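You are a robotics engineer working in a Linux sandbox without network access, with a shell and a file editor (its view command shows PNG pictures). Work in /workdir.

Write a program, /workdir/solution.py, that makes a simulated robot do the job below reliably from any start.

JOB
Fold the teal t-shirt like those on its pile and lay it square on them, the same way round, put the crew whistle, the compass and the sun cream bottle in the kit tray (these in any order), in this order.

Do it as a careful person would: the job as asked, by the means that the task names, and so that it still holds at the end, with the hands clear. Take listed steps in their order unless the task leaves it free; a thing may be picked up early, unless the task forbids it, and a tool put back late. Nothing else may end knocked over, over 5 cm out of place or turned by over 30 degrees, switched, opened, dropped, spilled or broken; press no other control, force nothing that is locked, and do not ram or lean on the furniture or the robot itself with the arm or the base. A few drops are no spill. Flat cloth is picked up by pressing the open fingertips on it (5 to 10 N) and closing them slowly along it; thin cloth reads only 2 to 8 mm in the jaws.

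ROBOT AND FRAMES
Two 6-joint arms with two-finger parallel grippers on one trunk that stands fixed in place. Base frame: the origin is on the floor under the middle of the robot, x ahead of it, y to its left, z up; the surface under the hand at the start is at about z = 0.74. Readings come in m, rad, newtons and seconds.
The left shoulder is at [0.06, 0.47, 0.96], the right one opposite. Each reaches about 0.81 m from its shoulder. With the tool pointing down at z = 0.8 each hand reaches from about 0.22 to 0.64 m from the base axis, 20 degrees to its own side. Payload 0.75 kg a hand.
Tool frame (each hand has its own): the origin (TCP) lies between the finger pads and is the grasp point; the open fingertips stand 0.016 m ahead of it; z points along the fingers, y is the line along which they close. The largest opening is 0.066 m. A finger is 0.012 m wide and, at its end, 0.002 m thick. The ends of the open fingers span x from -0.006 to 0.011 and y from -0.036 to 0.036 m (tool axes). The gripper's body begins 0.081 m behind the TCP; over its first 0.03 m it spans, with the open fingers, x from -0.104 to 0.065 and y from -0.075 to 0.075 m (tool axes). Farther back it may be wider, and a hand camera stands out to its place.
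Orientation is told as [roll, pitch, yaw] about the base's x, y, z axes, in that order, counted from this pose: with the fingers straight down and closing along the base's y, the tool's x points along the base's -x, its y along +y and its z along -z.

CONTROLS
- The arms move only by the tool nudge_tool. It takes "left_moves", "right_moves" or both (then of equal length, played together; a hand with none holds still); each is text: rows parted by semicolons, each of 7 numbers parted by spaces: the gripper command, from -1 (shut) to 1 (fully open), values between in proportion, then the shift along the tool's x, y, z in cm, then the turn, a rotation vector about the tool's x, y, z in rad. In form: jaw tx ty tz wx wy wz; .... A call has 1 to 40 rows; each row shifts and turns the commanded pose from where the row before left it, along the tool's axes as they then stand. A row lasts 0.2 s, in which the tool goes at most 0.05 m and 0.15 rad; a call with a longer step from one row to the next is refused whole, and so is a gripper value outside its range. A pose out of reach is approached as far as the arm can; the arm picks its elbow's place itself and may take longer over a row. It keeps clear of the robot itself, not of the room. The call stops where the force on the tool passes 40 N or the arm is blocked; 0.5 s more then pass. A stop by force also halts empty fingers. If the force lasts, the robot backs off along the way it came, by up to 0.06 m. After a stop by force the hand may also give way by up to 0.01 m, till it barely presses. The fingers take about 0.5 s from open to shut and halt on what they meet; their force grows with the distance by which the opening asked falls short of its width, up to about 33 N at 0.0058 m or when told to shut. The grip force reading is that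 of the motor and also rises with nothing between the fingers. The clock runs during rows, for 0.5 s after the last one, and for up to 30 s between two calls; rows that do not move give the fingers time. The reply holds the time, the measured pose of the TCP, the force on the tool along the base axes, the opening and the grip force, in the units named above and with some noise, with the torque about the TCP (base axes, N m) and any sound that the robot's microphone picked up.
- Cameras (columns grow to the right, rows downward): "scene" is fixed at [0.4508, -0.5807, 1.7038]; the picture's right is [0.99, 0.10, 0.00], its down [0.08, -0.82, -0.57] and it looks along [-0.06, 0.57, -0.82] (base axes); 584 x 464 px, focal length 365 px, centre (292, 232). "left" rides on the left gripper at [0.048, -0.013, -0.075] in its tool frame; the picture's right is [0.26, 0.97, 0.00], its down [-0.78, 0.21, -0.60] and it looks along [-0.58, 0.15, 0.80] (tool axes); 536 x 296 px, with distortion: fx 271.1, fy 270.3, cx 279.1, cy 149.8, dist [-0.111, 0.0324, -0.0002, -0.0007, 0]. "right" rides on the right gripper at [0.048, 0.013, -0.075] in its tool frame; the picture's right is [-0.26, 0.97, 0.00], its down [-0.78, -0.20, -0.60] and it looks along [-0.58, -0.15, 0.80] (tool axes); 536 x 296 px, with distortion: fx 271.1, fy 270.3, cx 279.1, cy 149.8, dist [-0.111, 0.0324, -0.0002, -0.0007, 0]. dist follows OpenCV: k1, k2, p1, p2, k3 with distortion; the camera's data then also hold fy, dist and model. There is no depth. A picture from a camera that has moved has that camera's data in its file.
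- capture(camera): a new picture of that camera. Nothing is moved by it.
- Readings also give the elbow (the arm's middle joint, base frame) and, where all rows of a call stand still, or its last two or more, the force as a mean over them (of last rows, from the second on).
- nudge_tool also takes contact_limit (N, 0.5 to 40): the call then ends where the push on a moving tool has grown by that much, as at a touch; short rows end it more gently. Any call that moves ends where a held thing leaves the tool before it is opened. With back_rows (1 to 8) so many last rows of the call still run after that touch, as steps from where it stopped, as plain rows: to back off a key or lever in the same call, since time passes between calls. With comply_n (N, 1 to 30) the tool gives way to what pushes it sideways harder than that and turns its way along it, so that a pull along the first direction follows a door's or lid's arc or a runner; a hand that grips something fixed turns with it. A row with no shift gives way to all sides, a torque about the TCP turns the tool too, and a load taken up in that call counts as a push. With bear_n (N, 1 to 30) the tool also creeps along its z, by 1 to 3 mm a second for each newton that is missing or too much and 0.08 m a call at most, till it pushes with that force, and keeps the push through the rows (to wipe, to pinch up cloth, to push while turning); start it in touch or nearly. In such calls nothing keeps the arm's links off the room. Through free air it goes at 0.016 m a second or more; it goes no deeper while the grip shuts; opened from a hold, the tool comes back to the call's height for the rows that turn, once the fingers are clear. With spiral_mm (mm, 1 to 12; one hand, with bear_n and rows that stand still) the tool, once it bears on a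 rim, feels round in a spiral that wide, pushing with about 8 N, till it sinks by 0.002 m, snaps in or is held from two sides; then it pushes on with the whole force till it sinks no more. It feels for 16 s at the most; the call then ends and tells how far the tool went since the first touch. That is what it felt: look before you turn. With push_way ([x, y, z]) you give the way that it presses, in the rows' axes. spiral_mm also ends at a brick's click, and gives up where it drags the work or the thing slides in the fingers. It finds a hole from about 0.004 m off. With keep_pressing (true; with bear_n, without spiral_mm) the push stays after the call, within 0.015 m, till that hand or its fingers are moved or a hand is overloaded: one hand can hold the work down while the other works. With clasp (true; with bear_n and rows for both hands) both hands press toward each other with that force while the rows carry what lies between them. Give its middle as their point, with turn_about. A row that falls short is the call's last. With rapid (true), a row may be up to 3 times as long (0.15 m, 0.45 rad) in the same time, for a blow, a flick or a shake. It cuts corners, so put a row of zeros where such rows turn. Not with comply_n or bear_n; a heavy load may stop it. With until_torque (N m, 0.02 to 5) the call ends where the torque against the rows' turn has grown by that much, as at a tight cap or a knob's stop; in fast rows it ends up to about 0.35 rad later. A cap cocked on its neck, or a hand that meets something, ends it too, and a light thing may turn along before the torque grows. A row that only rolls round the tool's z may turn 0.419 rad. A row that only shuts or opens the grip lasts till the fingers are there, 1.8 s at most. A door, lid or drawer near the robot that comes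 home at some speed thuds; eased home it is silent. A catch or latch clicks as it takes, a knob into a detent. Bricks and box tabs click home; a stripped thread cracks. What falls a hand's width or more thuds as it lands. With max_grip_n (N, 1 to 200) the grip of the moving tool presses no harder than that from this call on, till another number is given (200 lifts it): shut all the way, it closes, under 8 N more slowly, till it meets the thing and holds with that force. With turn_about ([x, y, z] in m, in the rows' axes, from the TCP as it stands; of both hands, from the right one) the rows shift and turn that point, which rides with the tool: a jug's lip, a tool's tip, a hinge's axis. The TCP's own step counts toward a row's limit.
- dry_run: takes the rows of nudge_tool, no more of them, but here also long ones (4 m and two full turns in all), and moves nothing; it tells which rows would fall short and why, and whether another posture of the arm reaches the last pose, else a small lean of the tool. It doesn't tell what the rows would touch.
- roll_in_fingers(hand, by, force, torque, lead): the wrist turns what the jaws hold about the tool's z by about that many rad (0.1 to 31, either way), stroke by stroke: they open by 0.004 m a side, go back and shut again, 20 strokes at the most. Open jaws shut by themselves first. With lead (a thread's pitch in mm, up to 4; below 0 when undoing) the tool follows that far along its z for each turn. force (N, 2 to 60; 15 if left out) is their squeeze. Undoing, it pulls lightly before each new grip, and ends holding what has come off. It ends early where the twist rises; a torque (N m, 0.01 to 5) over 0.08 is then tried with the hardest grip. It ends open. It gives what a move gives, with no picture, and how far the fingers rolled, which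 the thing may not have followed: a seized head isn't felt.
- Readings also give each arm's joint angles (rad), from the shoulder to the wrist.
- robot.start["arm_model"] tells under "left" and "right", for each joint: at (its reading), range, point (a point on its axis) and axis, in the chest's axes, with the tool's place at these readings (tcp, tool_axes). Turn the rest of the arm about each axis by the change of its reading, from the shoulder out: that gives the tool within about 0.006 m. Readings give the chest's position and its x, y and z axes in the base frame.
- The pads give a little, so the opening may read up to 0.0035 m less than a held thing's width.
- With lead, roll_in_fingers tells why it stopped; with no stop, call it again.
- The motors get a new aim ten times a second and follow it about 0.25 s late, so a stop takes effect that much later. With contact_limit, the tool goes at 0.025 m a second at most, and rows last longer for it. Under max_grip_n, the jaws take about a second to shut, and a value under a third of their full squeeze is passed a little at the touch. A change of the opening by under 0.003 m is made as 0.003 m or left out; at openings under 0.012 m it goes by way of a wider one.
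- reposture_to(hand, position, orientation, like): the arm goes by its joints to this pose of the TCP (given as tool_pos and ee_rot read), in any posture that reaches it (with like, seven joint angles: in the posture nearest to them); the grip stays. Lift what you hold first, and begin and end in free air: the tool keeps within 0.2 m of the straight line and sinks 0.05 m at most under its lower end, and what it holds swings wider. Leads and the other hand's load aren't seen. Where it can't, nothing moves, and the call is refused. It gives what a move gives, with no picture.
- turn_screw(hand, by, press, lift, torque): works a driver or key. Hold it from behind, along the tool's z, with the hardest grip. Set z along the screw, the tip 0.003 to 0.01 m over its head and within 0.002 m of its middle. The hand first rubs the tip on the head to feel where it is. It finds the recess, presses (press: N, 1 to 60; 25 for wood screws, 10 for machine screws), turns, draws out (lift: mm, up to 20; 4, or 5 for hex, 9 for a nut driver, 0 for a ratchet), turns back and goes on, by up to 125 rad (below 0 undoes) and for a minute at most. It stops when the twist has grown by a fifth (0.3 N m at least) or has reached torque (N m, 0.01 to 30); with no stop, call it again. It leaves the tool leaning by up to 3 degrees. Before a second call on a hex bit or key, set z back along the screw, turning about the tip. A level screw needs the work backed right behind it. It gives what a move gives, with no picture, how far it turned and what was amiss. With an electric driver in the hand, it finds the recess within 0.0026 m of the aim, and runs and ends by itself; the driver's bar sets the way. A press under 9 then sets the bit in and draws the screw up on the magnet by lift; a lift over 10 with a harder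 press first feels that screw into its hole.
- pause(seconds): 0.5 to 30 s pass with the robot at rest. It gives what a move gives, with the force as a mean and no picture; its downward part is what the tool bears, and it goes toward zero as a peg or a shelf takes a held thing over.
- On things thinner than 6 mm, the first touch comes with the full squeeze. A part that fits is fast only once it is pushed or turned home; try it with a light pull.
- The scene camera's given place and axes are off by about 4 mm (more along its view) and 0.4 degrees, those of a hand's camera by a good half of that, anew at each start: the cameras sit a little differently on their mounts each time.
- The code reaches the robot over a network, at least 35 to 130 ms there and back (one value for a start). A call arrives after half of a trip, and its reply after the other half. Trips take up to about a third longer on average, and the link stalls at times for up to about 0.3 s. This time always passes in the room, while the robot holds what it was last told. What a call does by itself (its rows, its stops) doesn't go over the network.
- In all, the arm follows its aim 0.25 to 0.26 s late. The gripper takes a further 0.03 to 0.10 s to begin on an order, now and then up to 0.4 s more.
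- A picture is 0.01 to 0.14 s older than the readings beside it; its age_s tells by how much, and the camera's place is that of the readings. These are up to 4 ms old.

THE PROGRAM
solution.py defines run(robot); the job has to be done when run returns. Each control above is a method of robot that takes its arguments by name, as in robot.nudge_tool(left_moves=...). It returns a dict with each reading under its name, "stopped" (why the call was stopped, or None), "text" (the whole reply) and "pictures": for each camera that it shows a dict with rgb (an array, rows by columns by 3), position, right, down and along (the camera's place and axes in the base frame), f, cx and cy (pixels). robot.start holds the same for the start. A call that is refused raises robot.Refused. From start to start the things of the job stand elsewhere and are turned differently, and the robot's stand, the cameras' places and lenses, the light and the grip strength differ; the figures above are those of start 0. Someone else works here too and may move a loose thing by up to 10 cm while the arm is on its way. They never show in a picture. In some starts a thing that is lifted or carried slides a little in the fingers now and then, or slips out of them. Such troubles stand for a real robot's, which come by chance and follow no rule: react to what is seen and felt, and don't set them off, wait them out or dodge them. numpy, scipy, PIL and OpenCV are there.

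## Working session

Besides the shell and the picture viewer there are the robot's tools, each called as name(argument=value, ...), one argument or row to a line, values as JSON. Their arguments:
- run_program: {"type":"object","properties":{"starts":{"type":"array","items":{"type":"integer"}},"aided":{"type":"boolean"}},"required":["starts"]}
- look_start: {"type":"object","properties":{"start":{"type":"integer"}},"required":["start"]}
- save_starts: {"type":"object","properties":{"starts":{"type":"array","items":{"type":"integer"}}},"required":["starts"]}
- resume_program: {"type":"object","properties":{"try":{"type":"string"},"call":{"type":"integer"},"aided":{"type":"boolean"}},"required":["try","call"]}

Start 0 reads:
time: 0.0
left_tool_pos: [0.3287, 0.4742, 1.0268]
left_ee_rot: [0.001, 0.009, 0.0]
left_force: [-0.1, -1.0, -0.1]
left_moment: [0.0, 0.01, 0.01]
left_finger_gap: 0.0659
left_finger_force: 0.1
left_joint angles: [-0.016, -0.284, 0.0, 1.983, -0.002, 1.454, -0.016]
left_elbow: [0.033, 0.4699, 1.2651]
right_tool_pos: [0.2882, 0.0237, 0.9452]
right_ee_rot: [-0.012, 0.005, 0.0]
right_force: [0.9, 0.4, -0.1]
right_moment: [0.03, 0.03, -0.01]
right_finger_gap: 0.0659
right_finger_force: 0.0
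right_joint angles: [1.138, 0.744, 0.0, 0.813, 0.0, 1.599, 1.136]
right_elbow: [0.1631, -0.2458, 1.1409]
chest position: [-0.0, 0.0001, 0.9601]
chest axes: [[1.0, -0.0004, 0.0], [0.0004, 1.0, 0.0], [0.0, 0.0, 1.0]]
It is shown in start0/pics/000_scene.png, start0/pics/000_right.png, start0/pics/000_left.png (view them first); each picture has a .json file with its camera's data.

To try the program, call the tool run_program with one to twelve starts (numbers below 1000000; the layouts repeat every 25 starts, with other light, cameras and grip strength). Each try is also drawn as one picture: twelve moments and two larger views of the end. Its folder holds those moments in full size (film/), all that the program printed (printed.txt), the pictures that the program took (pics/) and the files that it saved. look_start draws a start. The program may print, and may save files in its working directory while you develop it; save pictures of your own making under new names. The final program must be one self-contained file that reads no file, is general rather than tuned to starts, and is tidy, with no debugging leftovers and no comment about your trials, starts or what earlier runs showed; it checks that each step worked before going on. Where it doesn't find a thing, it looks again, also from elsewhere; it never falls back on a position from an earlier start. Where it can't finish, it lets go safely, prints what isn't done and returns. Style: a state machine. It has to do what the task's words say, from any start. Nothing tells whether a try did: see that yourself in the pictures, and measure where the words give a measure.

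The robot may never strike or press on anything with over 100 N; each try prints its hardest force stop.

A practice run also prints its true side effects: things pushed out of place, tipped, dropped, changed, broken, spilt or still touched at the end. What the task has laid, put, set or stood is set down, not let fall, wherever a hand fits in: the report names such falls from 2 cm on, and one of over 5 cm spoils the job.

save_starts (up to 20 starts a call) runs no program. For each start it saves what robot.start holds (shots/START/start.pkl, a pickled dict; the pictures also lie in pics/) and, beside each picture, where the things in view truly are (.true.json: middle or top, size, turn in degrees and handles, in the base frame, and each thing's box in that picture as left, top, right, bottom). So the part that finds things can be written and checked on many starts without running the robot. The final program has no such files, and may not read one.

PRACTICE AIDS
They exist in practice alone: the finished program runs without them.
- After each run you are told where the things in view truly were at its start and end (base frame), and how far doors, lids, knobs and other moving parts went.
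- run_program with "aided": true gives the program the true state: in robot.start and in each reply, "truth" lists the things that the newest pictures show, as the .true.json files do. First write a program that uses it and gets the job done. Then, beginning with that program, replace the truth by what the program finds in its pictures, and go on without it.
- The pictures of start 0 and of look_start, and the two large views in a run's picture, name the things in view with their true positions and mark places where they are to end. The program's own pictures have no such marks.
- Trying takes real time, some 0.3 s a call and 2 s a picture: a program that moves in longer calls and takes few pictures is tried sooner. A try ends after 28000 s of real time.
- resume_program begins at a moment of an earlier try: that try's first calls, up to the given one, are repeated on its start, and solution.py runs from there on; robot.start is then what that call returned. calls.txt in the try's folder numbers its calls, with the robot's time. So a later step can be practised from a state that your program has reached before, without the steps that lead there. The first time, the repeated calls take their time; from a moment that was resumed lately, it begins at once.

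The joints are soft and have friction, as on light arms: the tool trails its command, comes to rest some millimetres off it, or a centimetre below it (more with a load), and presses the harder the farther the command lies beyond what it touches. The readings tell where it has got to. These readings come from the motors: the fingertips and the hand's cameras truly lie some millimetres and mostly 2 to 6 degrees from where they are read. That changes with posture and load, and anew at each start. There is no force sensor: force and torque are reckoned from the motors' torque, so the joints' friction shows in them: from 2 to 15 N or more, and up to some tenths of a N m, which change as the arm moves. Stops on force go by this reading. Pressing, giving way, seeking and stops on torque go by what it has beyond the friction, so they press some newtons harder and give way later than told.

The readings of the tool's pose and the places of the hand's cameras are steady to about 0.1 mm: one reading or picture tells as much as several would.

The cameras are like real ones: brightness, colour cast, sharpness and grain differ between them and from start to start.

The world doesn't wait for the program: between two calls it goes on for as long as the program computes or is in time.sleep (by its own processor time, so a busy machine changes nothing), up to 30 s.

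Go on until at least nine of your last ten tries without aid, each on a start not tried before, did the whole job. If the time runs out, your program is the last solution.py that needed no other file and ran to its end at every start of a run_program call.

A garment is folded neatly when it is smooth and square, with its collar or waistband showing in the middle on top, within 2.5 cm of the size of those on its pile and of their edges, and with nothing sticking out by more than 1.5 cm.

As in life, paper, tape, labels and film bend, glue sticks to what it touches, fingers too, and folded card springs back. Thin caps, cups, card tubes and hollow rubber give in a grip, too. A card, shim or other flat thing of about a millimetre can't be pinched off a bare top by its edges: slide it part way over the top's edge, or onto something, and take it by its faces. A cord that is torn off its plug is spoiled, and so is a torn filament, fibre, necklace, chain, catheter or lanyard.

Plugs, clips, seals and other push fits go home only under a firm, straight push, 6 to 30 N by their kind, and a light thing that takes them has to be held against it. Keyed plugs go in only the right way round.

```bash
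cd /workdir; ls -laR . | head -50; cat start0/pics/*.json; nproc; free -g; python3 -c "import cv2, scipy, numpy; print(cv2.__version__, scipy.__version__, numpy.__version__)"; python3 --version; pip list 2>/dev/null
```

```text
.:
total 16
drwxr-xr-x  4 agent agent 4096 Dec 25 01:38 .
drwxr-xr-x 22 root  root  4096 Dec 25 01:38 ..
drwxr-xr-x  2 agent agent 4096 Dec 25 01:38 pics
drwxr-xr-x  3 agent agent 4096 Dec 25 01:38 start0

./pics:
total 8
drwxr-xr-x 2 agent agent 4096 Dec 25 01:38 .
drwxr-xr-x 4 agent agent 4096 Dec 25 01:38 ..

./start0:
total 12
drwxr-xr-x 3 agent agent 4096 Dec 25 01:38 .
drwxr-xr-x 4 agent agent 4096 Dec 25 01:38 ..
drwxr-xr-x 2 agent agent 4096 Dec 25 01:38 pics

./start0/pics:
total 776
drwxr-xr-x 2 agent agent   4096 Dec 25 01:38 .
drwxr-xr-x 3 agent agent   4096 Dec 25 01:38 ..
-rw-r--r-- 1 agent agent    276 Jan  1  1970 000_left.json
-rw-r--r-- 1 agent agent 220697 Jan  1  1970 000_left.png
-rw-r--r-- 1 agent agent    275 Jan  1  1970 000_right.json
-rw-r--r-- 1 agent agent 181329 Jan  1  1970 000_right.png
-rw-r--r-- 1 agent agent    195 Jan  1  1970 000_scene.json
-rw-r--r-- 1 agent agent 366152 Jan  1  1970 000_scene.png
{"position": [0.2818, 0.4623, 1.1028], "right": [-0.2553, 0.9669, 0.0037], "down": [0.782, 0.2042, 0.5889], "along": [0.5687, 0.1532, -0.8081], "f": 271.1, "cx": 279.1, "cy": 149.8, "fy": 270.3, "dist": [-0.111, 0.0324, -0.0002, -0.0007, 0], "model": "radial", "age_s": 0.045}{"position": [0.2412, 0.0364, 1.02], "right": [0.2562, 0.9665, -0.0138], "down": [0.7794, -0.1981, 0.5945], "along": [0.5719, -0.163, -0.804], "f": 271.1, "cx": 279.1, "cy": 149.8, "fy": 270.3, "dist": [-0.111, 0.0324, -0.0002, -0.0007, 0], "model": "radial", "age_s": 0.041}{"position": [0.4508, -0.5807, 1.7038], "right": [0.995, 0.0998, 0.0], "down":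 [0.082, -0.8176, -0.5699], "along": [-0.0569, 0.567, -0.8217], "f": 365.4, "cx": 292.0, "cy": 232.0, "age_s": 0.061}2
               total        used        free      shared  buff/cache   available
Mem:               3           0           3           0           0           3
Swap:              0           0           0
4.12.0 1.16.1 2.3.5
Python 3.13.15
```

View /workdir/start0/pics/000_scene.png

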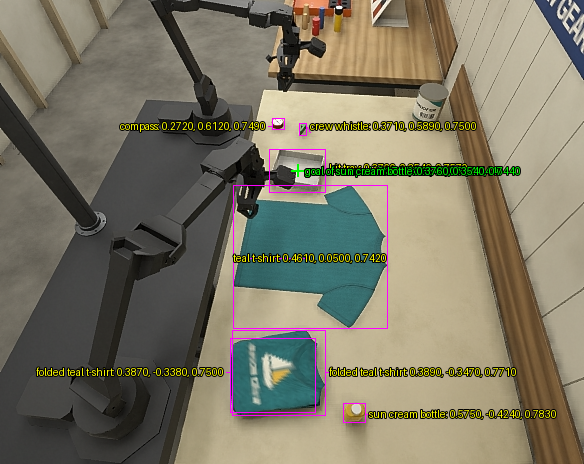

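View /workdir/start0/pics/000_right.png

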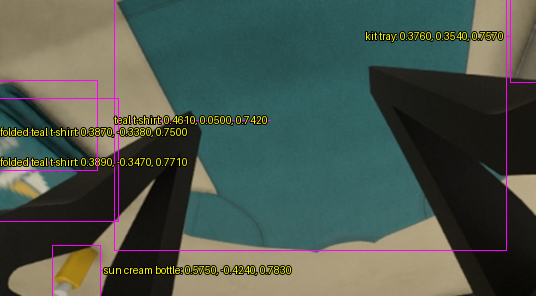

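View /workdir/start0/pics/000_left.png

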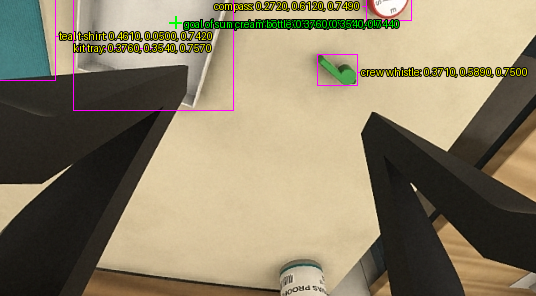

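save_starts(
  starts=[0,1,2,3,4,5,6,7,8,9,10,11,12,13,14,15,16,17,18,19],
)

```text
shots/0: start.pkl, pics/000_scene.true.json, pics/000_right.true.json, pics/000_left.true.json
shots/1: start.pkl, pics/000_scene.true.json, pics/000_right.true.json, pics/000_left.true.json
shots/2: start.pkl, pics/000_scene.true.json, pics/000_right.true.json, pics/000_left.true.json
shots/3: start.pkl, pics/000_scene.true.json, pics/000_right.true.json, pics/000_left.true.json
shots/4: start.pkl, pics/000_scene.true.json, pics/000_right.true.json, pics/000_left.true.json
shots/5: start.pkl, pics/000_scene.true.json, pics/000_right.true.json, pics/000_left.true.json
shots/6: start.pkl, pics/000_scene.true.json, pics/000_right.true.json, pics/000_left.true.json
shots/7: start.pkl, pics/000_scene.true.json, pics/000_right.true.json, pics/000_left.true.json
shots/8: start.pkl, pics/000_scene.true.json, pics/000_right.true.json, pics/000_left.true.json
shots/9: start.pkl, pics/000_scene.true.json, pics/000_right.true.json, pics/000_left.true.json
shots/10: start.pkl, pics/000_scene.true.json, pics/000_right.true.json, pics/000_left.true.json
shots/11: start.pkl, pics/000_scene.true.json, pics/000_right.true.json, pics/000_left.true.json
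shots/12: start.pkl, pics/000_scene.true.json, pics/000_right.true.json, pics/000_left.true.json
shots/13: start.pkl, pics/000_scene.true.json, pics/000_right.true.json, pics/000_left.true.json
shots/14: start.pkl, pics/000_scene.true.json, pics/000_right.true.json, pics/000_left.true.json
shots/15: start.pkl, pics/000_scene.true.json, pics/000_right.true.json, pics/000_left.true.json
shots/16: start.pkl, pics/000_scene.true.json, pics/000_right.true.json, pics/000_left.true.json
shots/17: start.pkl, pics/000_scene.true.json, pics/000_right.true.json, pics/000_left.true.json
shots/18: start.pkl, pics/000_scene.true.json, pics/000_right.true.json, pics/000_left.true.json
shots/19: start.pkl, pics/000_scene.true.json, pics/000_right.true.json, pics/000_left.true.json
```

```bash
cd /workdir; ls -R shots/0; cat shots/0/pics/000_scene.true.json; echo; python3 -c "
import pickle
d=pickle.load(open('shots/0/start.pkl','rb'))
for k,v in d.items():
    if k=='pictures':
        for c,p in v.items():
            print(c,{kk:(vv if kk!='rgb' else vv.shape) for kk,vv in p.items()})
    else: print(k,repr(v))
"
```

```text
shots/0:
pics
start.pkl

shots/0/pics:
000_left.json
000_left.png
000_left.true.json
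000_right.json
000_right.png
000_right.true.json
000_scene.json
000_scene.png
000_scene.true.json
{"time_s": 0.0, "things": [{"name": "teal t-shirt", "centre": [0.461, 0.05, 0.742], "corners": [[0.229, -0.117, 0.742], [0.576, -0.203, 0.743], [0.576, 0.302, 0.743], [0.23, 0.216, 0.742]], "top_z": 0.748, "own_corners": [[0.229, -0.117, 0.742], [0.23, 0.216, 0.742], [0.576, 0.302, 0.743], [0.576, -0.203, 0.743]], "lies_open": 1.0, "neck": [0.664, 0.05, 0.742], "box": [233, 185, 387, 328]}, {"name": "crew whistle", "centre": [0.371, 0.589, 0.75], "size": [0.056, 0.023, 0.02], "yaw": -113.0, "tilt": 0, "foot_top_z": [0.74, 0.76], "box": [299, 123, 306, 135]}, {"name": "kit tray", "top": [0.376, 0.354, 0.744], "size": [0.14, 0.16], "yaw": -97.0}, {"name": "compass", "centre": [0.272, 0.612, 0.749], "size": [0.048, 0.048, 0.019], "yaw": 41.0, "tilt": 0, "foot_top_z": [0.74, 0.759], "box": [272, 118, 284, 129]}, {"name": "sun cream bottle", "centre": [0.575, -0.424, 0.783], "size": [0.042, 0.028, 0.086], "yaw": 8.0, "tilt": 0, "foot_top_z": [0.74, 0.826], "box": [343, 403, 365, 422]}, {"name": "kit tray", "centre": [0.376, 0.354, 0.757], "size": [0.15, 0.17, 0.035], "yaw": -97.0, "tilt": 0, "foot_top_z": [0.74, 0.775], "box": [269, 149, 325, 192]}, {"name": "folded teal t-shirt", "centre": [0.389, -0.347, 0.771], "size": [0.189, 0.229, 0.021], "yaw": -77.0, "tilt": 0, "foot_top_z": [0.761, 0.782], "box": [232, 330, 325, 415]}, {"name": "folded teal t-shirt", "centre": [0.387, -0.338, 0.75], "size": [0.189, 0.229, 0.021], "yaw": -79.0, "tilt": 0, "foot_top_z": [0.738, 0.762], "box": [230, 338, 315, 412]}]}
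stopped None
text 'time: 0.0\nleft_tool_pos: [0.3287, 0.4742, 1.0268]\nleft_ee_rot: [0.001, 0.009, 0.0]\nleft_force: [-0.1, -1.0, -0.1]\nleft_moment: [0.0, 0.01, 0.01]\nleft_finger_gap: 0.0659\nleft_finger_force: 0.1\nleft_joint angles: [-0.016, -0.284, 0.0, 1.983, -0.002, 1.454, -0.016]\nleft_elbow: [0.033, 0.4699, 1.2651]\nright_tool_pos: [0.2882, 0.0237, 0.9452]\nright_ee_rot: [-0.012, 0.005, 0.0]\nright_force: [0.9, 0.4, -0.1]\nright_moment: [0.03, 0.03, -0.01]\nright_finger_gap: 0.0659\nright_finger_force: 0.0\nright_joint angles: [1.138, 0.744, 0.0, 0.813, 0.0, 1.599, 1.136]\nright_elbow: [0.1631, -0.2458, 1.1409]\nchest position: [-0.0, 0.0001, 0.9601]\nchest axes: [[1.0, -0.0004, 0.0], [0.0004, 1.0, 0.0], [0.0, 0.0, 1.0]]'
time 0.0
left_tool_pos [0.3287, 0.4742, 1.0268]
left_ee_rot [0.001, 0.009, 0.0]
left_force [-0.1, -1.0, -0.1]
left_moment [0.0, 0.01, 0.01]
left_finger_gap 0.0659
left_finger_force 0.1
left_joint angles [-0.016, -0.284, 0.0, 1.983, -0.002, 1.454, -0.016]
left_elbow [0.033, 0.4699, 1.2651]
right_tool_pos [0.2882, 0.0237, 0.9452]
right_ee_rot [-0.012, 0.005, 0.0]
right_force [0.9, 0.4, -0.1]
right_moment [0.03, 0.03, -0.01]
right_finger_gap 0.0659
right_finger_force 0.0
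right_joint angles [1.138, 0.744, 0.0, 0.813, 0.0, 1.599, 1.136]
right_elbow [0.1631, -0.2458, 1.1409]
chest position [-0.0, 0.0001, 0.9601]
chest axes [[1.0, -0.0004, 0.0], [0.0004, 1.0, 0.0], [0.0, 0.0, 1.0]]
scene {'position': array([ 0.4508, -0.5807,  1.7038]), 'right': array([0.995 , 0.0998, 0.    ]), 'down': array([ 0.082 , -0.8176, -0.5699]), 'along': array([-0.0569,  0.567 , -0.8217]), 'f': 365.4, 'cx': 292.0, 'cy': 232.0, 'age_s': 0.061, 'rgb': (464, 584, 3)}
right {'position': array([0.2412, 0.0364, 1.02  ]), 'right': array([ 0.2562,  0.9665, -0.0138]), 'down': array([ 0.7794, -0.1981,  0.5945]), 'along': array([ 0.5719, -0.163 , -0.804 ]), 'f': 271.1, 'cx': 279.1, 'cy': 149.8, 'fy': 270.3, 'dist': array([-0.111 ,  0.0324, -0.0002, -0.0007,  0.    ]), 'model': 'radial', 'age_s': 0.041, 'rgb': (296, 536, 3)}
left {'position': array([0.2818, 0.4623, 1.1028]), 'right': array([-0.2553,  0.9669,  0.0037]), 'down': array([0.782 , 0.2042, 0.5889]), 'along': array([ 0.5687,  0.1532, -0.8081]), 'f': 271.1, 'cx': 279.1, 'cy': 149.8, 'fy': 270.3, 'dist': array([-0.111 ,  0.0324, -0.0002, -0.0007,  0.    ]), 'model': 'radial', 'age_s': 0.045, 'rgb': (296, 536, 3)}
arm_model {'left': {'at': [-0.01536, -0.28449, 0.0, 1.98234, -0.0014, 1.45403, -0.01553], 'range': [[-3.05433, 3.05433], [-1.81514, 1.22173], [0.0, 0.0], [0.03491, 3.10669], [-3.05433, 3.05433], [-1.8326, 2.19911], [-3.05433, 3.05433]], 'point': [[0.06, 0.47, -0.0481], [0.06, 0.47, 0.0], [0.06, 0.47, 0.0], [0.033, 0.4696, 0.3047], [0.2313, 0.4726, 0.2793], [0.3305, 0.4742, 0.2666], [0.3294, 0.4743, 0.1619]], 'axis': [[0.0, 0.0, -1.0], [-0.0154, 0.9999, 0.0], [0.0, 0.0, 0.0], [-0.0154, 0.9999, 0.0], [-0.9918, -0.0153, 0.1267], [-0.0152, 0.9999, 0.0014], [0.0103, -0.0012, 0.9999]], 'slides': [False, False, False, False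, False, False, False], 'tcp': [0.3285, 0.4744, 0.0669], 'tool_axes': [[-1.0, -0.0005, 0.0095], [-0.0004, 1.0, 0.0013], [-0.0095, 0.0012, -1.0]]}, 'right': {'at': [1.13795, 0.74334, 0.0, 0.81315, 0.00052, 1.59942, 1.13621], 'range': [[-3.05433, 3.05433], [-1.81514, 1.22173], [0.0, 0.0], [0.03491, 3.10669], [-3.05433, 3.05433], [-1.8326, 2.19911], [-3.05433, 3.05433]], 'point': [[0.06, -0.47, -0.048], [0.06, -0.47, 0.0], [0.06, -0.47, 0.0], [0.1635, -0.2459, 0.1806], [0.2474, -0.0644, 0.1835], [0.2894, 0.0264, 0.1849], [0.2887, 0.0251, 0.0802]], 'axis': [[0.0, 0.0, 1.0], [-0.9078, 0.4194, 0.0], [0.0, 0.0, 0.0], [-0.9078, 0.4194, 0.0], [0.4194, 0.9077, 0.0144], [-0.9078, 0.4194, 0.0006], [-0.0065, -0.0128, -0.9999]], 'slides': [False, False, False, False, False, False, False], 'tcp': [0.2881, 0.0238, -0.0148], 'tool_axes': [[-1.0, -0.0009, 0.0058], [-0.0009, 0.9999, -0.0128], [-0.0058, -0.0128, -0.9999]]}}
```

save_starts(
  starts=[20,21,22,23,24,25,26,27,28,29,30,31,32,33,34,35,36,37,38,39],
)

```text
shots/20: start.pkl, pics/000_scene.true.json, pics/000_right.true.json, pics/000_left.true.json
shots/21: start.pkl, pics/000_scene.true.json, pics/000_right.true.json, pics/000_left.true.json
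shots/22: start.pkl, pics/000_scene.true.json, pics/000_right.true.json, pics/000_left.true.json
shots/23: start.pkl, pics/000_scene.true.json, pics/000_right.true.json, pics/000_left.true.json
shots/24: start.pkl, pics/000_scene.true.json, pics/000_right.true.json, pics/000_left.true.json
shots/25: start.pkl, pics/000_scene.true.json, pics/000_right.true.json, pics/000_left.true.json
shots/26: start.pkl, pics/000_scene.true.json, pics/000_right.true.json, pics/000_left.true.json
shots/27: start.pkl, pics/000_scene.true.json, pics/000_right.true.json, pics/000_left.true.json
shots/28: start.pkl, pics/000_scene.true.json, pics/000_right.true.json, pics/000_left.true.json
shots/29: start.pkl, pics/000_scene.true.json, pics/000_right.true.json, pics/000_left.true.json
shots/30: start.pkl, pics/000_scene.true.json, pics/000_right.true.json, pics/000_left.true.json
shots/31: start.pkl, pics/000_scene.true.json, pics/000_right.true.json, pics/000_left.true.json
shots/32: start.pkl, pics/000_scene.true.json, pics/000_right.true.json, pics/000_left.true.json
shots/33: start.pkl, pics/000_scene.true.json, pics/000_right.true.json, pics/000_left.true.json
shots/34: start.pkl, pics/000_scene.true.json, pics/000_right.true.json, pics/000_left.true.json
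shots/35: start.pkl, pics/000_scene.true.json, pics/000_right.true.json, pics/000_left.true.json
shots/36: start.pkl, pics/000_scene.true.json, pics/000_right.true.json, pics/000_left.true.json
shots/37: start.pkl, pics/000_scene.true.json, pics/000_right.true.json, pics/000_left.true.json
shots/38: start.pkl, pics/000_scene.true.json, pics/000_right.true.json, pics/000_left.true.json
shots/39: start.pkl, pics/000_scene.true.json, pics/000_right.true.json, pics/000_left.true.json
```

```bash
cd /workdir; mkdir -p dev; cat > dev/montage.py <<'EOF'
import pickle, numpy as np, cv2, sys, json
from PIL import Image
ims=[]
for s in range(25):
    d=pickle.load(open(f'shots/{s}/start.pkl','rb'))
    im=d['pictures']['scene']['rgb'].copy()
    cv2.putText(im,str(s),(5,25),cv2.FONT_HERSHEY_SIMPLEX,0.9,(255,255,0),2)
    ims.append(im)
print(set(i.shape for i in ims))
for k in range(3):
    sub=ims[k*9:(k+1)*9]
    while len(sub)<9: sub.append(np.zeros_like(ims[0]))
    M=np.vstack([np.hstack(sub[r*3:(r+1)*3]) for r in range(3)])
    Image.fromarray(M).save(f'dev/m{k}.png')
for s in range(40):
    t=json.load(open(f'shots/{s}/pics/000_scene.true.json'))
    d=pickle.load(open(f'shots/{s}/start.pkl','rb'))
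    print('---',s, 'cam',d['pictures']['scene']['position'],d['pictures']['scene']['f'], 'R',d['right_tool_pos'],'L',d['left_tool_pos'], d['chest position'])
    for th in t['things']:
        if th['name']=='teal t-shirt': print('  ',th['name'],th['centre'],th['own_corners'],th['neck'])
        elif 'centre' in th: print('  ',th['name'],th['centre'],th['size'],th['yaw'],th['tilt'])
EOF
python3 dev/montage.py | head -230
```

```text
{(464, 584, 3)}
--- 0 cam [ 0.4508 -0.5807  1.7038] 365.4 R [0.2882, 0.0237, 0.9452] L [0.3287, 0.4742, 1.0268] [-0.0, 0.0001, 0.9601]
   teal t-shirt [0.461, 0.05, 0.742] [[0.229, -0.117, 0.742], [0.23, 0.216, 0.742], [0.576, 0.302, 0.743], [0.576, -0.203, 0.743]] [0.664, 0.05, 0.742]
   crew whistle [0.371, 0.589, 0.75] [0.056, 0.023, 0.02] -113.0 0
   compass [0.272, 0.612, 0.749] [0.048, 0.048, 0.019] 41.0 0
   sun cream bottle [0.575, -0.424, 0.783] [0.042, 0.028, 0.086] 8.0 0
   kit tray [0.376, 0.354, 0.757] [0.15, 0.17, 0.035] -97.0 0
   folded teal t-shirt [0.389, -0.347, 0.771] [0.189, 0.229, 0.021] -77.0 0
   folded teal t-shirt [0.387, -0.338, 0.75] [0.189, 0.229, 0.021] -79.0 0
--- 1 cam [ 0.5797 -0.3732  1.6656] 405.6 R [0.2876, 0.032, 0.9438] L [0.3325, 0.4239, 1.0312] [0.0, -0.0001, 0.9599]
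   teal t-shirt [0.461, 0.05, 0.742] [[0.23, -0.117, 0.742], [0.23, 0.216, 0.742], [0.576, 0.302, 0.743], [0.576, -0.202, 0.743]] [0.664, 0.05, 0.742]
   crew whistle [0.236, 0.548, 0.75] [0.056, 0.023, 0.02] -21.0 0
   compass [0.388, 0.487, 0.749] [0.048, 0.048, 0.019] 152.0 0
   sun cream bottle [0.611, -0.25, 0.783] [0.042, 0.028, 0.086] -87.0 0
   kit tray [0.318, 0.34, 0.757] [0.15, 0.17, 0.035] -88.0 0
   folded teal t-shirt [0.338, -0.302, 0.771] [0.189, 0.229, 0.021] -91.0 0
   folded teal t-shirt [0.336, -0.3, 0.75] [0.189, 0.229, 0.021] -94.0 0
--- 2 cam [0.4423 0.8357 1.5518] 493.4 R [0.2868, 0.0366, 0.945] L [0.3271, 0.4261, 1.059] [-0.0, 0.0, 0.96]
   teal t-shirt [0.461, 0.05, 0.742] [[0.229, -0.117, 0.742], [0.23, 0.216, 0.742], [0.576, 0.302, 0.743], [0.576, -0.203, 0.743]] [0.664, 0.05, 0.742]
   crew whistle [0.455, 0.477, 0.75] [0.056, 0.023, 0.02] 179.0 0
   compass [0.462, 0.535, 0.749] [0.048, 0.048, 0.019] -172.0 0
   sun cream bottle [0.626, -0.336, 0.783] [0.042, 0.028, 0.086] 150.0 0
   kit tray [0.309, 0.404, 0.757] [0.15, 0.17, 0.035] -83.0 0
   folded teal t-shirt [0.367, -0.329, 0.771] [0.189, 0.229, 0.021] -104.0 0
   folded teal t-shirt [0.365, -0.327, 0.75] [0.189, 0.229, 0.021] -107.0 0
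--- 3 cam [ 0.7529 -0.7745  1.4822] 551.5 R [0.4052, -0.5768, 0.9567] L [0.3325, 0.4243, 1.02] [0.0, 0.0, 0.9599]
   teal t-shirt [0.461, 0.05, 0.742] [[0.229, -0.117, 0.742], [0.23, 0.216, 0.742], [0.576, 0.302, 0.743], [0.576, -0.203, 0.743]] [0.664, 0.05, 0.742]
   crew whistle [0.507, 0.326, 0.75] [0.056, 0.023, 0.02] 82.0 0
   compass [0.321, 0.531, 0.749] [0.048, 0.048, 0.019] 176.0 0
   sun cream bottle [0.547, -0.288, 0.783] [0.042, 0.028, 0.086] -130.0 0
   kit tray [0.343, 0.382, 0.757] [0.15, 0.17, 0.035] -59.0 0
   folded teal t-shirt [0.346, -0.318, 0.771] [0.189, 0.229, 0.021] -88.0 0
   folded teal t-shirt [0.345, -0.315, 0.75] [0.189, 0.229, 0.021] -91.0 0
--- 4 cam [ 0.7423 -0.6891  1.8245] 601.6 R [0.2877, 0.0276, 0.944] L [0.3603, 0.4552, 1.0492] [0.0, -0.0001, 0.96]
   teal t-shirt [0.461, 0.05, 0.742] [[0.229, -0.117, 0.742], [0.23, 0.216, 0.742], [0.576, 0.302, 0.743], [0.576, -0.203, 0.743]] [0.664, 0.05, 0.742]
   crew whistle [0.497, 0.569, 0.75] [0.056, 0.023, 0.02] -150.0 0
   compass [0.239, 0.449, 0.749] [0.048, 0.048, 0.019] 18.0 0
   sun cream bottle [0.566, -0.258, 0.783] [0.042, 0.028, 0.086] 113.0 0
   kit tray [0.394, 0.371, 0.757] [0.15, 0.17, 0.035] -74.0 0
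   folded teal t-shirt [0.353, -0.288, 0.771] [0.189, 0.229, 0.021] -89.0 0
   folded teal t-shirt [0.351, -0.285, 0.75] [0.189, 0.229, 0.021] -91.0 0
--- 5 cam [ 0.6583 -0.5759  1.7571] 451.2 R [0.3996, -0.5948, 0.9752] L [0.325, 0.3387, 0.9985] [-0.0, 0.0001, 0.9601]
   teal t-shirt [0.461, 0.05, 0.742] [[0.229, -0.117, 0.742], [0.23, 0.216, 0.742], [0.576, 0.302, 0.743], [0.576, -0.203, 0.743]] [0.664, 0.05, 0.742]
   crew whistle [0.578, 0.361, 0.75] [0.056, 0.023, 0.02] -48.0 0
   compass [0.392, 0.502, 0.749] [0.048, 0.048, 0.019] 116.0 0
   sun cream bottle [0.645, -0.343, 0.783] [0.042, 0.028, 0.086] -10.0 0
   kit tray [0.316, 0.346, 0.757] [0.15, 0.17, 0.035] -89.0 0
   folded teal t-shirt [0.357, -0.295, 0.771] [0.189, 0.229, 0.021] -99.0 0
   folded teal t-shirt [0.355, -0.297, 0.75] [0.189, 0.229, 0.021] -101.0 0
--- 6 cam [ 0.769  -0.5757  1.4581] 424.0 R [0.2887, 0.0203, 0.9884] L [0.3767, 0.4027, 1.0061] [-0.0001, -0.0002, 0.9599]
   teal t-shirt [0.461, 0.05, 0.742] [[0.229, -0.117, 0.742], [0.23, 0.216, 0.742], [0.576, 0.302, 0.743], [0.576, -0.203, 0.743]] [0.664, 0.05, 0.742]
   crew whistle [0.445, 0.542, 0.75] [0.056, 0.023, 0.02] -91.0 0
   compass [0.28, 0.527, 0.749] [0.048, 0.048, 0.019] -58.0 0
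   sun cream bottle [0.636, -0.304, 0.783] [0.042, 0.028, 0.086] -4.0 0
   kit tray [0.394, 0.361, 0.757] [0.15, 0.17, 0.035] -84.0 0
   folded teal t-shirt [0.357, -0.309, 0.771] [0.189, 0.229, 0.021] -97.0 0
   folded teal t-shirt [0.355, -0.312, 0.75] [0.189, 0.229, 0.021] -99.0 0
--- 7 cam [-0.371   0.2432  1.6288] 637.4 R [0.4042, -0.5836, 0.9942] L [0.3586, 0.4501, 1.0684] [0.0001, -0.0, 0.96]
   teal t-shirt [0.461, 0.05, 0.742] [[0.229, -0.117, 0.742], [0.23, 0.216, 0.742], [0.576, 0.302, 0.743], [0.576, -0.203, 0.743]] [0.664, 0.05, 0.742]
   crew whistle [0.577, 0.355, 0.75] [0.056, 0.023, 0.02] -175.0 0
   compass [0.41, 0.532, 0.749] [0.048, 0.048, 0.019] 24.0 0
   sun cream bottle [0.609, -0.262, 0.783] [0.042, 0.028, 0.086] -82.0 0
   kit tray [0.316, 0.36, 0.757] [0.15, 0.17, 0.035] -91.0 0
   folded teal t-shirt [0.353, -0.32, 0.771] [0.189, 0.229, 0.021] -83.0 0
   folded teal t-shirt [0.353, -0.313, 0.75] [0.189, 0.229, 0.021] -86.0 0
--- 8 cam [ 0.6477 -0.3481  1.7069] 393.9 R [0.2894, 0.0108, 0.9821] L [0.2945, 0.3413, 1.0468] [0.0001, -0.0001, 0.9601]
   teal t-shirt [0.461, 0.05, 0.742] [[0.229, -0.117, 0.742], [0.23, 0.216, 0.742], [0.576, 0.302, 0.743], [0.576, -0.203, 0.743]] [0.664, 0.05, 0.742]
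   crew whistle [0.322, 0.481, 0.75] [0.056, 0.023, 0.02] -80.0 0
   compass [0.257, 0.536, 0.749] [0.048, 0.048, 0.019] 58.0 0
   sun cream bottle [0.593, -0.311, 0.783] [0.042, 0.028, 0.086] 176.0 0
   kit tray [0.389, 0.345, 0.757] [0.15, 0.17, 0.035] -89.0 0
   folded teal t-shirt [0.401, -0.34, 0.771] [0.189, 0.229, 0.021] -100.0 0
   folded teal t-shirt [0.399, -0.341, 0.75] [0.189, 0.229, 0.021] -103.0 0
--- 9 cam [0.81   0.7949 1.5594] 538.0 R [0.286, 0.0438, 0.945] L [0.3353, 0.4562, 1.0147] [0.0, -0.0, 0.96]
   teal t-shirt [0.461, 0.05, 0.742] [[0.229, -0.117, 0.742], [0.23, 0.216, 0.742], [0.576, 0.302, 0.743], [0.576, -0.203, 0.743]] [0.664, 0.05, 0.742]
   crew whistle [0.267, 0.516, 0.75] [0.056, 0.023, 0.02] -11.0 0
   compass [0.333, 0.638, 0.749] [0.048, 0.048, 0.019] 39.0 0
   sun cream bottle [0.577, -0.355, 0.783] [0.042, 0.028, 0.086] 83.0 0
   kit tray [0.363, 0.368, 0.757] [0.15, 0.17, 0.035] -123.0 0
   folded teal t-shirt [0.352, -0.295, 0.771] [0.189, 0.229, 0.021] -100.0 0
   folded teal t-shirt [0.35, -0.296, 0.75] [0.189, 0.229, 0.021] -103.0 0
--- 10 cam [0.4824 0.7554 1.5818] 494.6 R [0.286, 0.0442, 0.9448] L [0.2734, 0.3971, 1.0702] [0.0, 0.0002, 0.96]
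   teal t-shirt [0.411, 0.05, 0.742] [[0.18, -0.117, 0.742], [0.18, 0.216, 0.742], [0.526, 0.302, 0.743], [0.526, -0.202, 0.743]] [0.614, 0.05, 0.742]
   crew whistle [0.306, 0.505, 0.75] [0.056, 0.023, 0.02] -61.0 0
   compass [0.448, 0.362, 0.749] [0.048, 0.048, 0.019] -50.0 0
   sun cream bottle [0.591, -0.23, 0.783] [0.042, 0.028, 0.086] 27.0 0
   kit tray [0.274, 0.337, 0.757] [0.15, 0.17, 0.035] -87.0 0
   folded teal t-shirt [0.314, -0.321, 0.771] [0.189, 0.229, 0.021] -74.0 0
   folded teal t-shirt [0.312, -0.313, 0.75] [0.189, 0.229, 0.021] -76.0 0
--- 11 cam [ 0.856  -0.3834  1.5637] 443.3 R [0.2891, 0.0158, 0.983] L [0.4154, 0.4115, 1.0131] [0.0, 0.0, 0.96]
   teal t-shirt [0.461, 0.05, 0.742] [[0.23, -0.117, 0.742], [0.23, 0.216, 0.742], [0.576, 0.302, 0.743], [0.576, -0.202, 0.743]] [0.664, 0.05, 0.742]
   crew whistle [0.504, 0.405, 0.75] [0.056, 0.023, 0.02] -114.0 0
   compass [0.401, 0.532, 0.749] [0.048, 0.048, 0.019] -59.0 0
   sun cream bottle [0.62, -0.297, 0.783] [0.042, 0.028, 0.086] 171.0 0
   kit tray [0.307, 0.371, 0.757] [0.15, 0.17, 0.035] -94.0 0
   folded teal t-shirt [0.387, -0.32, 0.771] [0.189, 0.229, 0.021] -92.0 0
   folded teal t-shirt [0.385, -0.319, 0.75] [0.189, 0.229, 0.021] -95.0 0
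--- 12 cam [ 0.5835 -0.6027  1.7317] 519.7 R [0.4101, -0.559, 0.9549] L [0.2819, 0.4075, 1.0602] [-0.0001, 0.0, 0.9599]
   teal t-shirt [0.461, 0.05, 0.742] [[0.229, -0.117, 0.742], [0.23, 0.216, 0.742], [0.576, 0.302, 0.743], [0.576, -0.203, 0.743]] [0.664, 0.05, 0.742]
   crew whistle [0.47, 0.489, 0.75] [0.056, 0.023, 0.02] 68.0 0
   compass [0.325, 0.584, 0.749] [0.048, 0.048, 0.019] -53.0 0
   sun cream bottle [0.564, -0.266, 0.783] [0.042, 0.028, 0.086] -154.0 0
   kit tray [0.333, 0.372, 0.757] [0.15, 0.17, 0.035] -15.0 0
   folded teal t-shirt [0.345, -0.293, 0.771] [0.189, 0.229, 0.021] -90.0 0
   folded teal t-shirt [0.344, -0.291, 0.75] [0.189, 0.229, 0.021] -93.0 0
--- 13 cam [ 0.4874 -0.7566  1.6156] 575.3 R [0.4081, -0.5634, 0.9329] L [0.2856, 0.4217, 0.9862] [0.0, -0.0001, 0.9599]
   teal t-shirt [0.461, 0.05, 0.742] [[0.23, -0.117, 0.742], [0.23, 0.216, 0.742], [0.576, 0.302, 0.743], [0.576, -0.202, 0.743]] [0.664, 0.05, 0.742]
   crew whistle [0.334, 0.594, 0.75] [0.056, 0.023, 0.02] 42.0 0
   compass [0.535, 0.376, 0.749] [0.048, 0.048, 0.019] -84.0 0
   sun cream bottle [0.542, -0.271, 0.783] [0.042, 0.028, 0.086] 34.0 0
   kit tray [0.311, 0.379, 0.757] [0.15, 0.17, 0.035] -75.0 0
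   folded teal t-shirt [0.364, -0.298, 0.771] [0.189, 0.229, 0.021] -81.0 0
   folded teal t-shirt [0.364, -0.29, 0.75] [0.189, 0.229, 0.021] -84.0 0
--- 14 cam [ 0.7648 -0.6811  1.4102] 433.7 R [0.2869, 0.037, 0.9441] L [0.3553, 0.4558, 0.9869] [-0.0001, -0.0, 0.96]
   teal t-shirt [0.461, 0.05, 0.742] [[0.229, -0.117, 0.742], [0.23, 0.216, 0.742], [0.576, 0.302, 0.743], [0.576, -0.203, 0.743]] [0.664, 0.05, 0.742]
   crew whistle [0.401, 0.584, 0.75] [0.056, 0.023, 0.02] 111.0 0
   compass [0.242, 0.535, 0.749] [0.048, 0.048, 0.019] 64.0 0
   sun cream bottle [0.536, -0.416, 0.783] [0.042, 0.028, 0.086] -91.0 0
   kit tray [0.399, 0.366, 0.757] [0.15, 0.17, 0.035] -89.0 0
   folded teal t-shirt [0.363, -0.288, 0.771] [0.189, 0.229, 0.021] -93.0 0
   folded teal t-shirt [0.361, -0.288, 0.75] [0.189, 0.229, 0.021] -96.0 0
--- 15 cam [ 0.7445 -0.3092  1.6521] 413.2 R [0.2872, 0.0355, 0.945] L [0.3165, 0.3834, 1.0055] [0.0, -0.0, 0.96]
   teal t-shirt [0.461, 0.05, 0.742] [[0.229, -0.117, 0.742], [0.23, 0.216, 0.742], [0.576, 0.302, 0.743], [0.576, -0.203, 0.743]] [0.664, 0.05, 0.742]
   crew whistle [0.426, 0.519, 0.75] [0.056, 0.023, 0.02] 171.0 0
   compass [0.309, 0.632, 0.749] [0.048, 0.048, 0.019] -23.0 0
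   sun cream bottle [0.545, -0.274, 0.783] [0.042, 0.028, 0.086] -41.0 0
   kit tray [0.352, 0.353, 0.757] [0.15, 0.17, 0.035] -72.0 0
   folded teal t-shirt [0.349, -0.297, 0.771] [0.189, 0.229, 0.021] -85.0 0
   folded teal t-shirt [0.349, -0.291, 0.75] [0.189, 0.229, 0.021] -87.0 0
--- 16 cam [ 0.6519 -0.3168  1.6633] 401.2 R [0.2855, 0.0467, 0.9442] L [0.3481, 0.4213, 1.0594] [0.0001, 0.0001, 0.9601]
   teal t-shirt [0.461, 0.05, 0.742] [[0.229, -0.117, 0.742], [0.23, 0.216, 0.742], [0.576, 0.302, 0.743], [0.576, -0.203, 0.743]] [0.664, 0.05, 0.742]
   crew whistle [0.445, 0.491, 0.75] [0.056, 0.023, 0.02] 101.0 0
   compass [0.356, 0.561, 0.749] [0.048, 0.048, 0.019] 14.0 0
   sun cream bottle [0.609, -0.232, 0.783] [0.042, 0.028, 0.086] -132.0 0
   kit tray [0.326, 0.359, 0.757] [0.15, 0.17, 0.035] -89.0 0
   folded teal t-shirt [0.424, -0.339, 0.771] [0.189, 0.229, 0.021] -75.0 0
   folded teal t-shirt [0.422, -0.33, 0.75] [0.189, 0.229, 0.021] -78.0 0
--- 17 cam [ 0.7439 -0.6458  1.6185] 539.6 R [0.4109, -0.5644, 1.0311] L [0.332, 0.4728, 1.0009] [-0.0, -0.0001, 0.96]
   teal t-shirt [0.461, 0.05, 0.742] [[0.23, -0.117, 0.742], [0.23, 0.216, 0.742], [0.576, 0.302, 0.743], [0.576, -0.202, 0.743]] [0.664, 0.05, 0.742]
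   crew whistle [0.526, 0.451, 0.75] [0.056, 0.023, 0.02] 164.0 0
   compass [0.292, 0.576, 0.749] [0.048, 0.048, 0.019] -165.0 0
   sun cream bottle [0.54, -0.305, 0.783] [0.042, 0.028, 0.086] -29.0 0
   kit tray [0.316, 0.355, 0.757] [0.15, 0.17, 0.035] -83.0 0
   folded teal t-shirt [0.348, -0.291, 0.771] [0.189, 0.229, 0.021] -93.0 0
   folded teal t-shirt [0.347, -0.29, 0.75] [0.189, 0.229, 0.021] -95.0 0
--- 18 cam [ 0.4766 -0.437   1.6611] 375.6 R [0.2888, 0.0217, 0.9944] L [0.4167, 0.3943, 1.0397] [-0.0, 0.0, 0.9601]
   teal t-shirt [0.411, 0.0, 0.742] [[0.179, -0.167, 0.742], [0.18, 0.166, 0.742], [0.526, 0.252, 0.743], [0.526, -0.253, 0.743]] [0.614, 0.0, 0.742]
   crew whistle [0.587, 0.302, 0.75] [0.056, 0.023, 0.02] 105.0 0
   compass [0.325, 0.589, 0.749] [0.048, 0.048, 0.019] 21.0 0
   sun cream bottle [0.534, -0.298, 0.783] [0.042, 0.028, 0.086] -43.0 0
   kit tray [0.313, 0.385, 0.757] [0.15, 0.17, 0.035] -81.0 0
--- 19 cam [ 0.6766 -0.5932  1.5418] 393.6 R [0.2885, 0.0242, 0.9914] L [0.3137, 0.4845, 1.0292] [-0.0001, -0.0002, 0.9599]
   teal t-shirt [0.461, 0.05, 0.742] [[0.229, -0.117, 0.742], [0.23, 0.216, 0.742], [0.576, 0.302, 0.743], [0.576, -0.203, 0.743]] [0.664, 0.05, 0.742]
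   crew whistle [0.378, 0.521, 0.75] [0.056, 0.023, 0.02] -171.0 0
   compass [0.302, 0.588, 0.749] [0.048, 0.048, 0.019] -1.0 0
   sun cream bottle [0.699, -0.309, 0.783] [0.042, 0.028, 0.086] -34.0 0
   kit tray [0.339, 0.381, 0.757] [0.15, 0.17, 0.035] -110.0 0
   folded teal t-shirt [0.402, -0.342, 0.771] [0.189, 0.229, 0.021] -106.0 0
   folded teal t-shirt [0.401, -0.339, 0.75] [0.189, 0.229, 0.021] -109.0 0
--- 20 cam [0.4621 0.6522 1.6717] 436.8 R [0.2895, -0.0074, 0.945] L [0.3566, 0.3169, 1.0305] [-0.0001, 0.0001, 0.9598]
   teal t-shirt [0.461, -0.05, 0.742] [[0.229, -0.217, 0.742], [0.23, 0.116, 0.742], [0.576, 0.202, 0.743], [0.576, -0.303, 0.743]] [0.664, -0.05, 0.742]
   crew whistle [0.281, 0.403, 0.75] [0.056, 0.023, 0.02] 14.0 0
   compass [0.383, 0.48, 0.749] [0.048, 0.048, 0.019] 83.0 0
   sun cream bottle [0.638, -0.316, 0.783] [0.042, 0.028, 0.086] 172.0 0
   kit tray [0.525, 0.41, 0.757] [0.15, 0.17, 0.035] 168.0 0
--- 21 cam [ 0.7626 -0.6261  1.519 ] 426.5 R [0.5, -0.4695, 0.9669] L [0.383, 0.4327, 0.9727] [0.0, 0.0001, 0.9599]
   teal t-shirt [0.411, 0.05, 0.742] [[0.18, -0.117, 0.742], [0.18, 0.216, 0.742], [0.526, 0.302, 0.743], [0.526, -0.202, 0.743]] [0.614, 0.05, 0.742]
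   crew whistle [0.483, 0.526, 0.75] [0.056, 0.023, 0.02] 106.0 0
   compass [0.284, 0.582, 0.749] [0.048, 0.048, 0.019] 115.0 0
   sun cream bottle [0.55, -0.385, 0.783] [0.042, 0.028, 0.086] -133.0 0
   kit tray [0.389, 0.394, 0.757] [0.15, 0.17, 0.035] -92.0 0
   folded teal t-shirt [0.292, -0.297, 0.771] [0.189, 0.229, 0.021] -93.0 0
   folded teal t-shirt [0.291, -0.297, 0.75] [0.189, 0.229, 0.021] -96.0 0
--- 22 cam [0.4287 0.8887 1.602 ] 471.5 R [0.2897, 0.007, 0.9873] L [0.3951, 0.4512, 0.9726] [-0.0002, 0.0001, 0.96]
   teal t-shirt [0.461, 0.05, 0.742] [[0.229, -0.117, 0.742], [0.23, 0.216, 0.742], [0.576, 0.302, 0.743], [0.576, -0.203, 0.743]] [0.664, 0.05, 0.742]
   crew whistle [0.502, 0.585, 0.75] [0.056, 0.023, 0.02] -115.0 0
   compass [0.257, 0.337, 0.749] [0.048, 0.048, 0.019] -85.0 0
   sun cream bottle [0.673, -0.413, 0.783] [0.042, 0.028, 0.086] -166.0 0
   kit tray [0.411, 0.405, 0.757] [0.15, 0.17, 0.035] 18.0 0
   folded teal t-shirt [0.415, -0.336, 0.771] [0.189, 0.229, 0.021] -79.0 0
   folded teal t-shirt [0.414, -0.326, 0.75] [0.189, 0.229, 0.021] -82.0 0
--- 23 cam [ 0.5276 -0.6052  1.8083] 554.9 R [0.4054, -0.5714, 0.9322] L [0.2998, 0.3752, 1.0744] [0.0001, -0.0001, 0.9601]
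   teal t-shirt [0.461, 0.05, 0.742] [[0.23, -0.117, 0.742], [0.23, 0.216, 0.742], [0.576, 0.302, 0.743], [0.576, -0.202, 0.743]] [0.664, 0.05, 0.742]
   crew whistle [0.407, 0.545, 0.75] [0.056, 0.023, 0.02] 62.0 0
   compass [0.262, 0.3, 0.749] [0.048, 0.048, 0.019] -105.0 0
   sun cream bottle [0.513, -0.271, 0.783] [0.042, 0.028, 0.086] -86.0 0
   folded teal t-shirt [0.331, -0.296, 0.771] [0.189, 0.229, 0.021] -90.0 0
   folded teal t-shirt [0.33, -0.293, 0.75] [0.189, 0.229, 0.021] -93.0 0
   kit tray [0.547, 0.456, 0.757] [0.15, 0.17, 0.035] -11.0 0
--- 24 cam [ 0.7823 -0.2272  1.6784] 429.3 R [0.2886, 0.0148, 0.9449] L [0.3071, 0.3386, 1.0696] [-0.0, 0.0001, 0.9601]
   teal t-shirt [0.461, 0.05, 0.742] [[0.229, -0.117, 0.742], [0.23, 0.216, 0.742], [0.576, 0.302, 0.743], [0.576, -0.203, 0.743]] [0.664, 0.05, 0.742]
   crew whistle [0.468, 0.525, 0.75] [0.056, 0.023, 0.02] 134.0 0
   compass [0.368, 0.592, 0.749] [0.048, 0.048, 0.019] -78.0 0
   sun cream bottle [0.605, -0.25, 0.783] [0.042, 0.028, 0.086] -171.0 0
   kit tray [0.311, 0.341, 0.757] [0.15, 0.17, 0.035] -83.0 0
   folded teal t-shirt [0.376, -0.319, 0.771] [0.189, 0.229, 0.021] -98.0 0
   folded teal t-shirt [0.374, -0.321, 0.75] [0.189, 0.229, 0.021] -101.0 0
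--- 25 cam [ 0.3107 -0.5698  1.7225] 400.2 R [0.289, 0.0082, 0.9455] L [0.3134, 0.4269, 1.0532] [0.0001, -0.0001, 0.96]
   teal t-shirt [0.461, 0.05, 0.742] [[0.23, -0.117, 0.742], [0.23, 0.216, 0.742], [0.576, 0.302, 0.743], [0.576, -0.202, 0.743]] [0.664, 0.05, 0.742]
   crew whistle [0.37, 0.589, 0.75] [0.056, 0.023, 0.02] -113.0 0
   compass [0.272, 0.612, 0.749] [0.048, 0.048, 0.019] 41.0 0
   sun cream bottle [0.575, -0.423, 0.783] [0.042, 0.028, 0.086] 8.0 0
   kit tray [0.375, 0.354, 0.757] [0.15, 0.17, 0.035] -97.0 0
   folded teal t-shirt [0.389, -0.347, 0.771] [0.189, 0.229, 0.021] -77.0 0
   folded teal t-shirt [0.388, -0.338, 0.75] [0.189, 0.229, 0.021] -79.0 0
--- 26 cam [ 0.8054 -0.4751  1.4607] 456.7 R [0.2866, 0.0399, 0.9439] L [0.3408, 0.4592, 0.9795] [0.0002, 0.0, 0.9599]
   teal t-shirt [0.461, 0.05, 0.742] [[0.229, -0.117, 0.742], [0.23, 0.216, 0.742], [0.576, 0.302, 0.743], [0.576, -0.203, 0.743]] [0.664, 0.05, 0.742]
   crew whistle [0.237, 0.548, 0.75] [0.056, 0.023, 0.02] -21.0 0
   compass [0.388, 0.487, 0.749] [0.048, 0.048, 0.019] 152.0 0
   sun cream bottle [0.611, -0.25, 0.783] [0.042, 0.028, 0.086] -87.0 0
   kit tray [0.319, 0.339, 0.757] [0.15, 0.17, 0.035] -88.0 0
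   folded teal t-shirt [0.337, -0.302, 0.771] [0.189, 0.229, 0.021] -91.0 0
   folded teal t-shirt [0.336, -0.301, 0.75] [0.189, 0.229, 0.021] -94.0 0
--- 27 cam [0.3585 0.9038 1.4683] 494.0 R [0.2894, 0.0066, 0.9986] L [0.3447, 0.3726, 1.0393] [0.0001, -0.0001, 0.96]
   teal t-shirt [0.461, 0.05, 0.742] [[0.23, -0.117, 0.742], [0.23, 0.216, 0.742], [0.576, 0.302, 0.743], [0.576, -0.202, 0.743]] [0.664, 0.05, 0.742]
   crew whistle [0.455, 0.477, 0.75] [0.056, 0.023, 0.02] 179.0 0
   compass [0.462, 0.535, 0.749] [0.048, 0.048, 0.019] -172.0 0
   sun cream bottle [0.626, -0.336, 0.783] [0.042, 0.028, 0.086] 150.0 0
   kit tray [0.309, 0.404, 0.757] [0.15, 0.17, 0.035] -83.0 0
   folded teal t-shirt [0.367, -0.329, 0.771] [0.189, 0.229, 0.021] -104.0 0
   folded teal t-shirt [0.365, -0.327, 0.75] [0.189, 0.229, 0.021] -107.0 0
--- 28 cam [ 0.8678 -0.2585  1.5795] 467.9 R [0.2868, 0.0345, 0.944] L [0.2889, 0.3654, 1.0417] [-0.0001, -0.0001, 0.9601]
   teal t-shirt [0.461, 0.05, 0.742] [[0.229, -0.117, 0.742], [0.23, 0.216, 0.742], [0.576, 0.302, 0.743], [0.576, -0.203, 0.743]] [0.664, 0.05, 0.742]
   crew whistle [0.507, 0.326, 0.75] [0.056, 0.023, 0.02] 82.0 0
   compass [0.321, 0.531, 0.749] [0.048, 0.048, 0.019] 176.0 0
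   sun cream bottle [0.547, -0.288, 0.783] [0.042, 0.028, 0.086] -130.0 0
   kit tray [0.343, 0.382, 0.757] [0.15, 0.17, 0.035] -59.0 0
   folded teal t-shirt [0.346, -0.318, 0.771] [0.189, 0.229, 0.021] -88.0 0
   folded teal t-shirt [0.345, -0.315, 0.75] [0.189, 0.229, 0.021] -91.0 0
--- 29 cam [ 0.2619 -0.6937  1.7406] 606.4 R [0.4103, -0.5627, 0.9992] L [0.3419, 0.4855, 0.9939] [-0.0002, -0.0, 0.9601]Exception ignored on flushing sys.stdout:
BrokenPipeError: [Errno 32] Broken pipe
```

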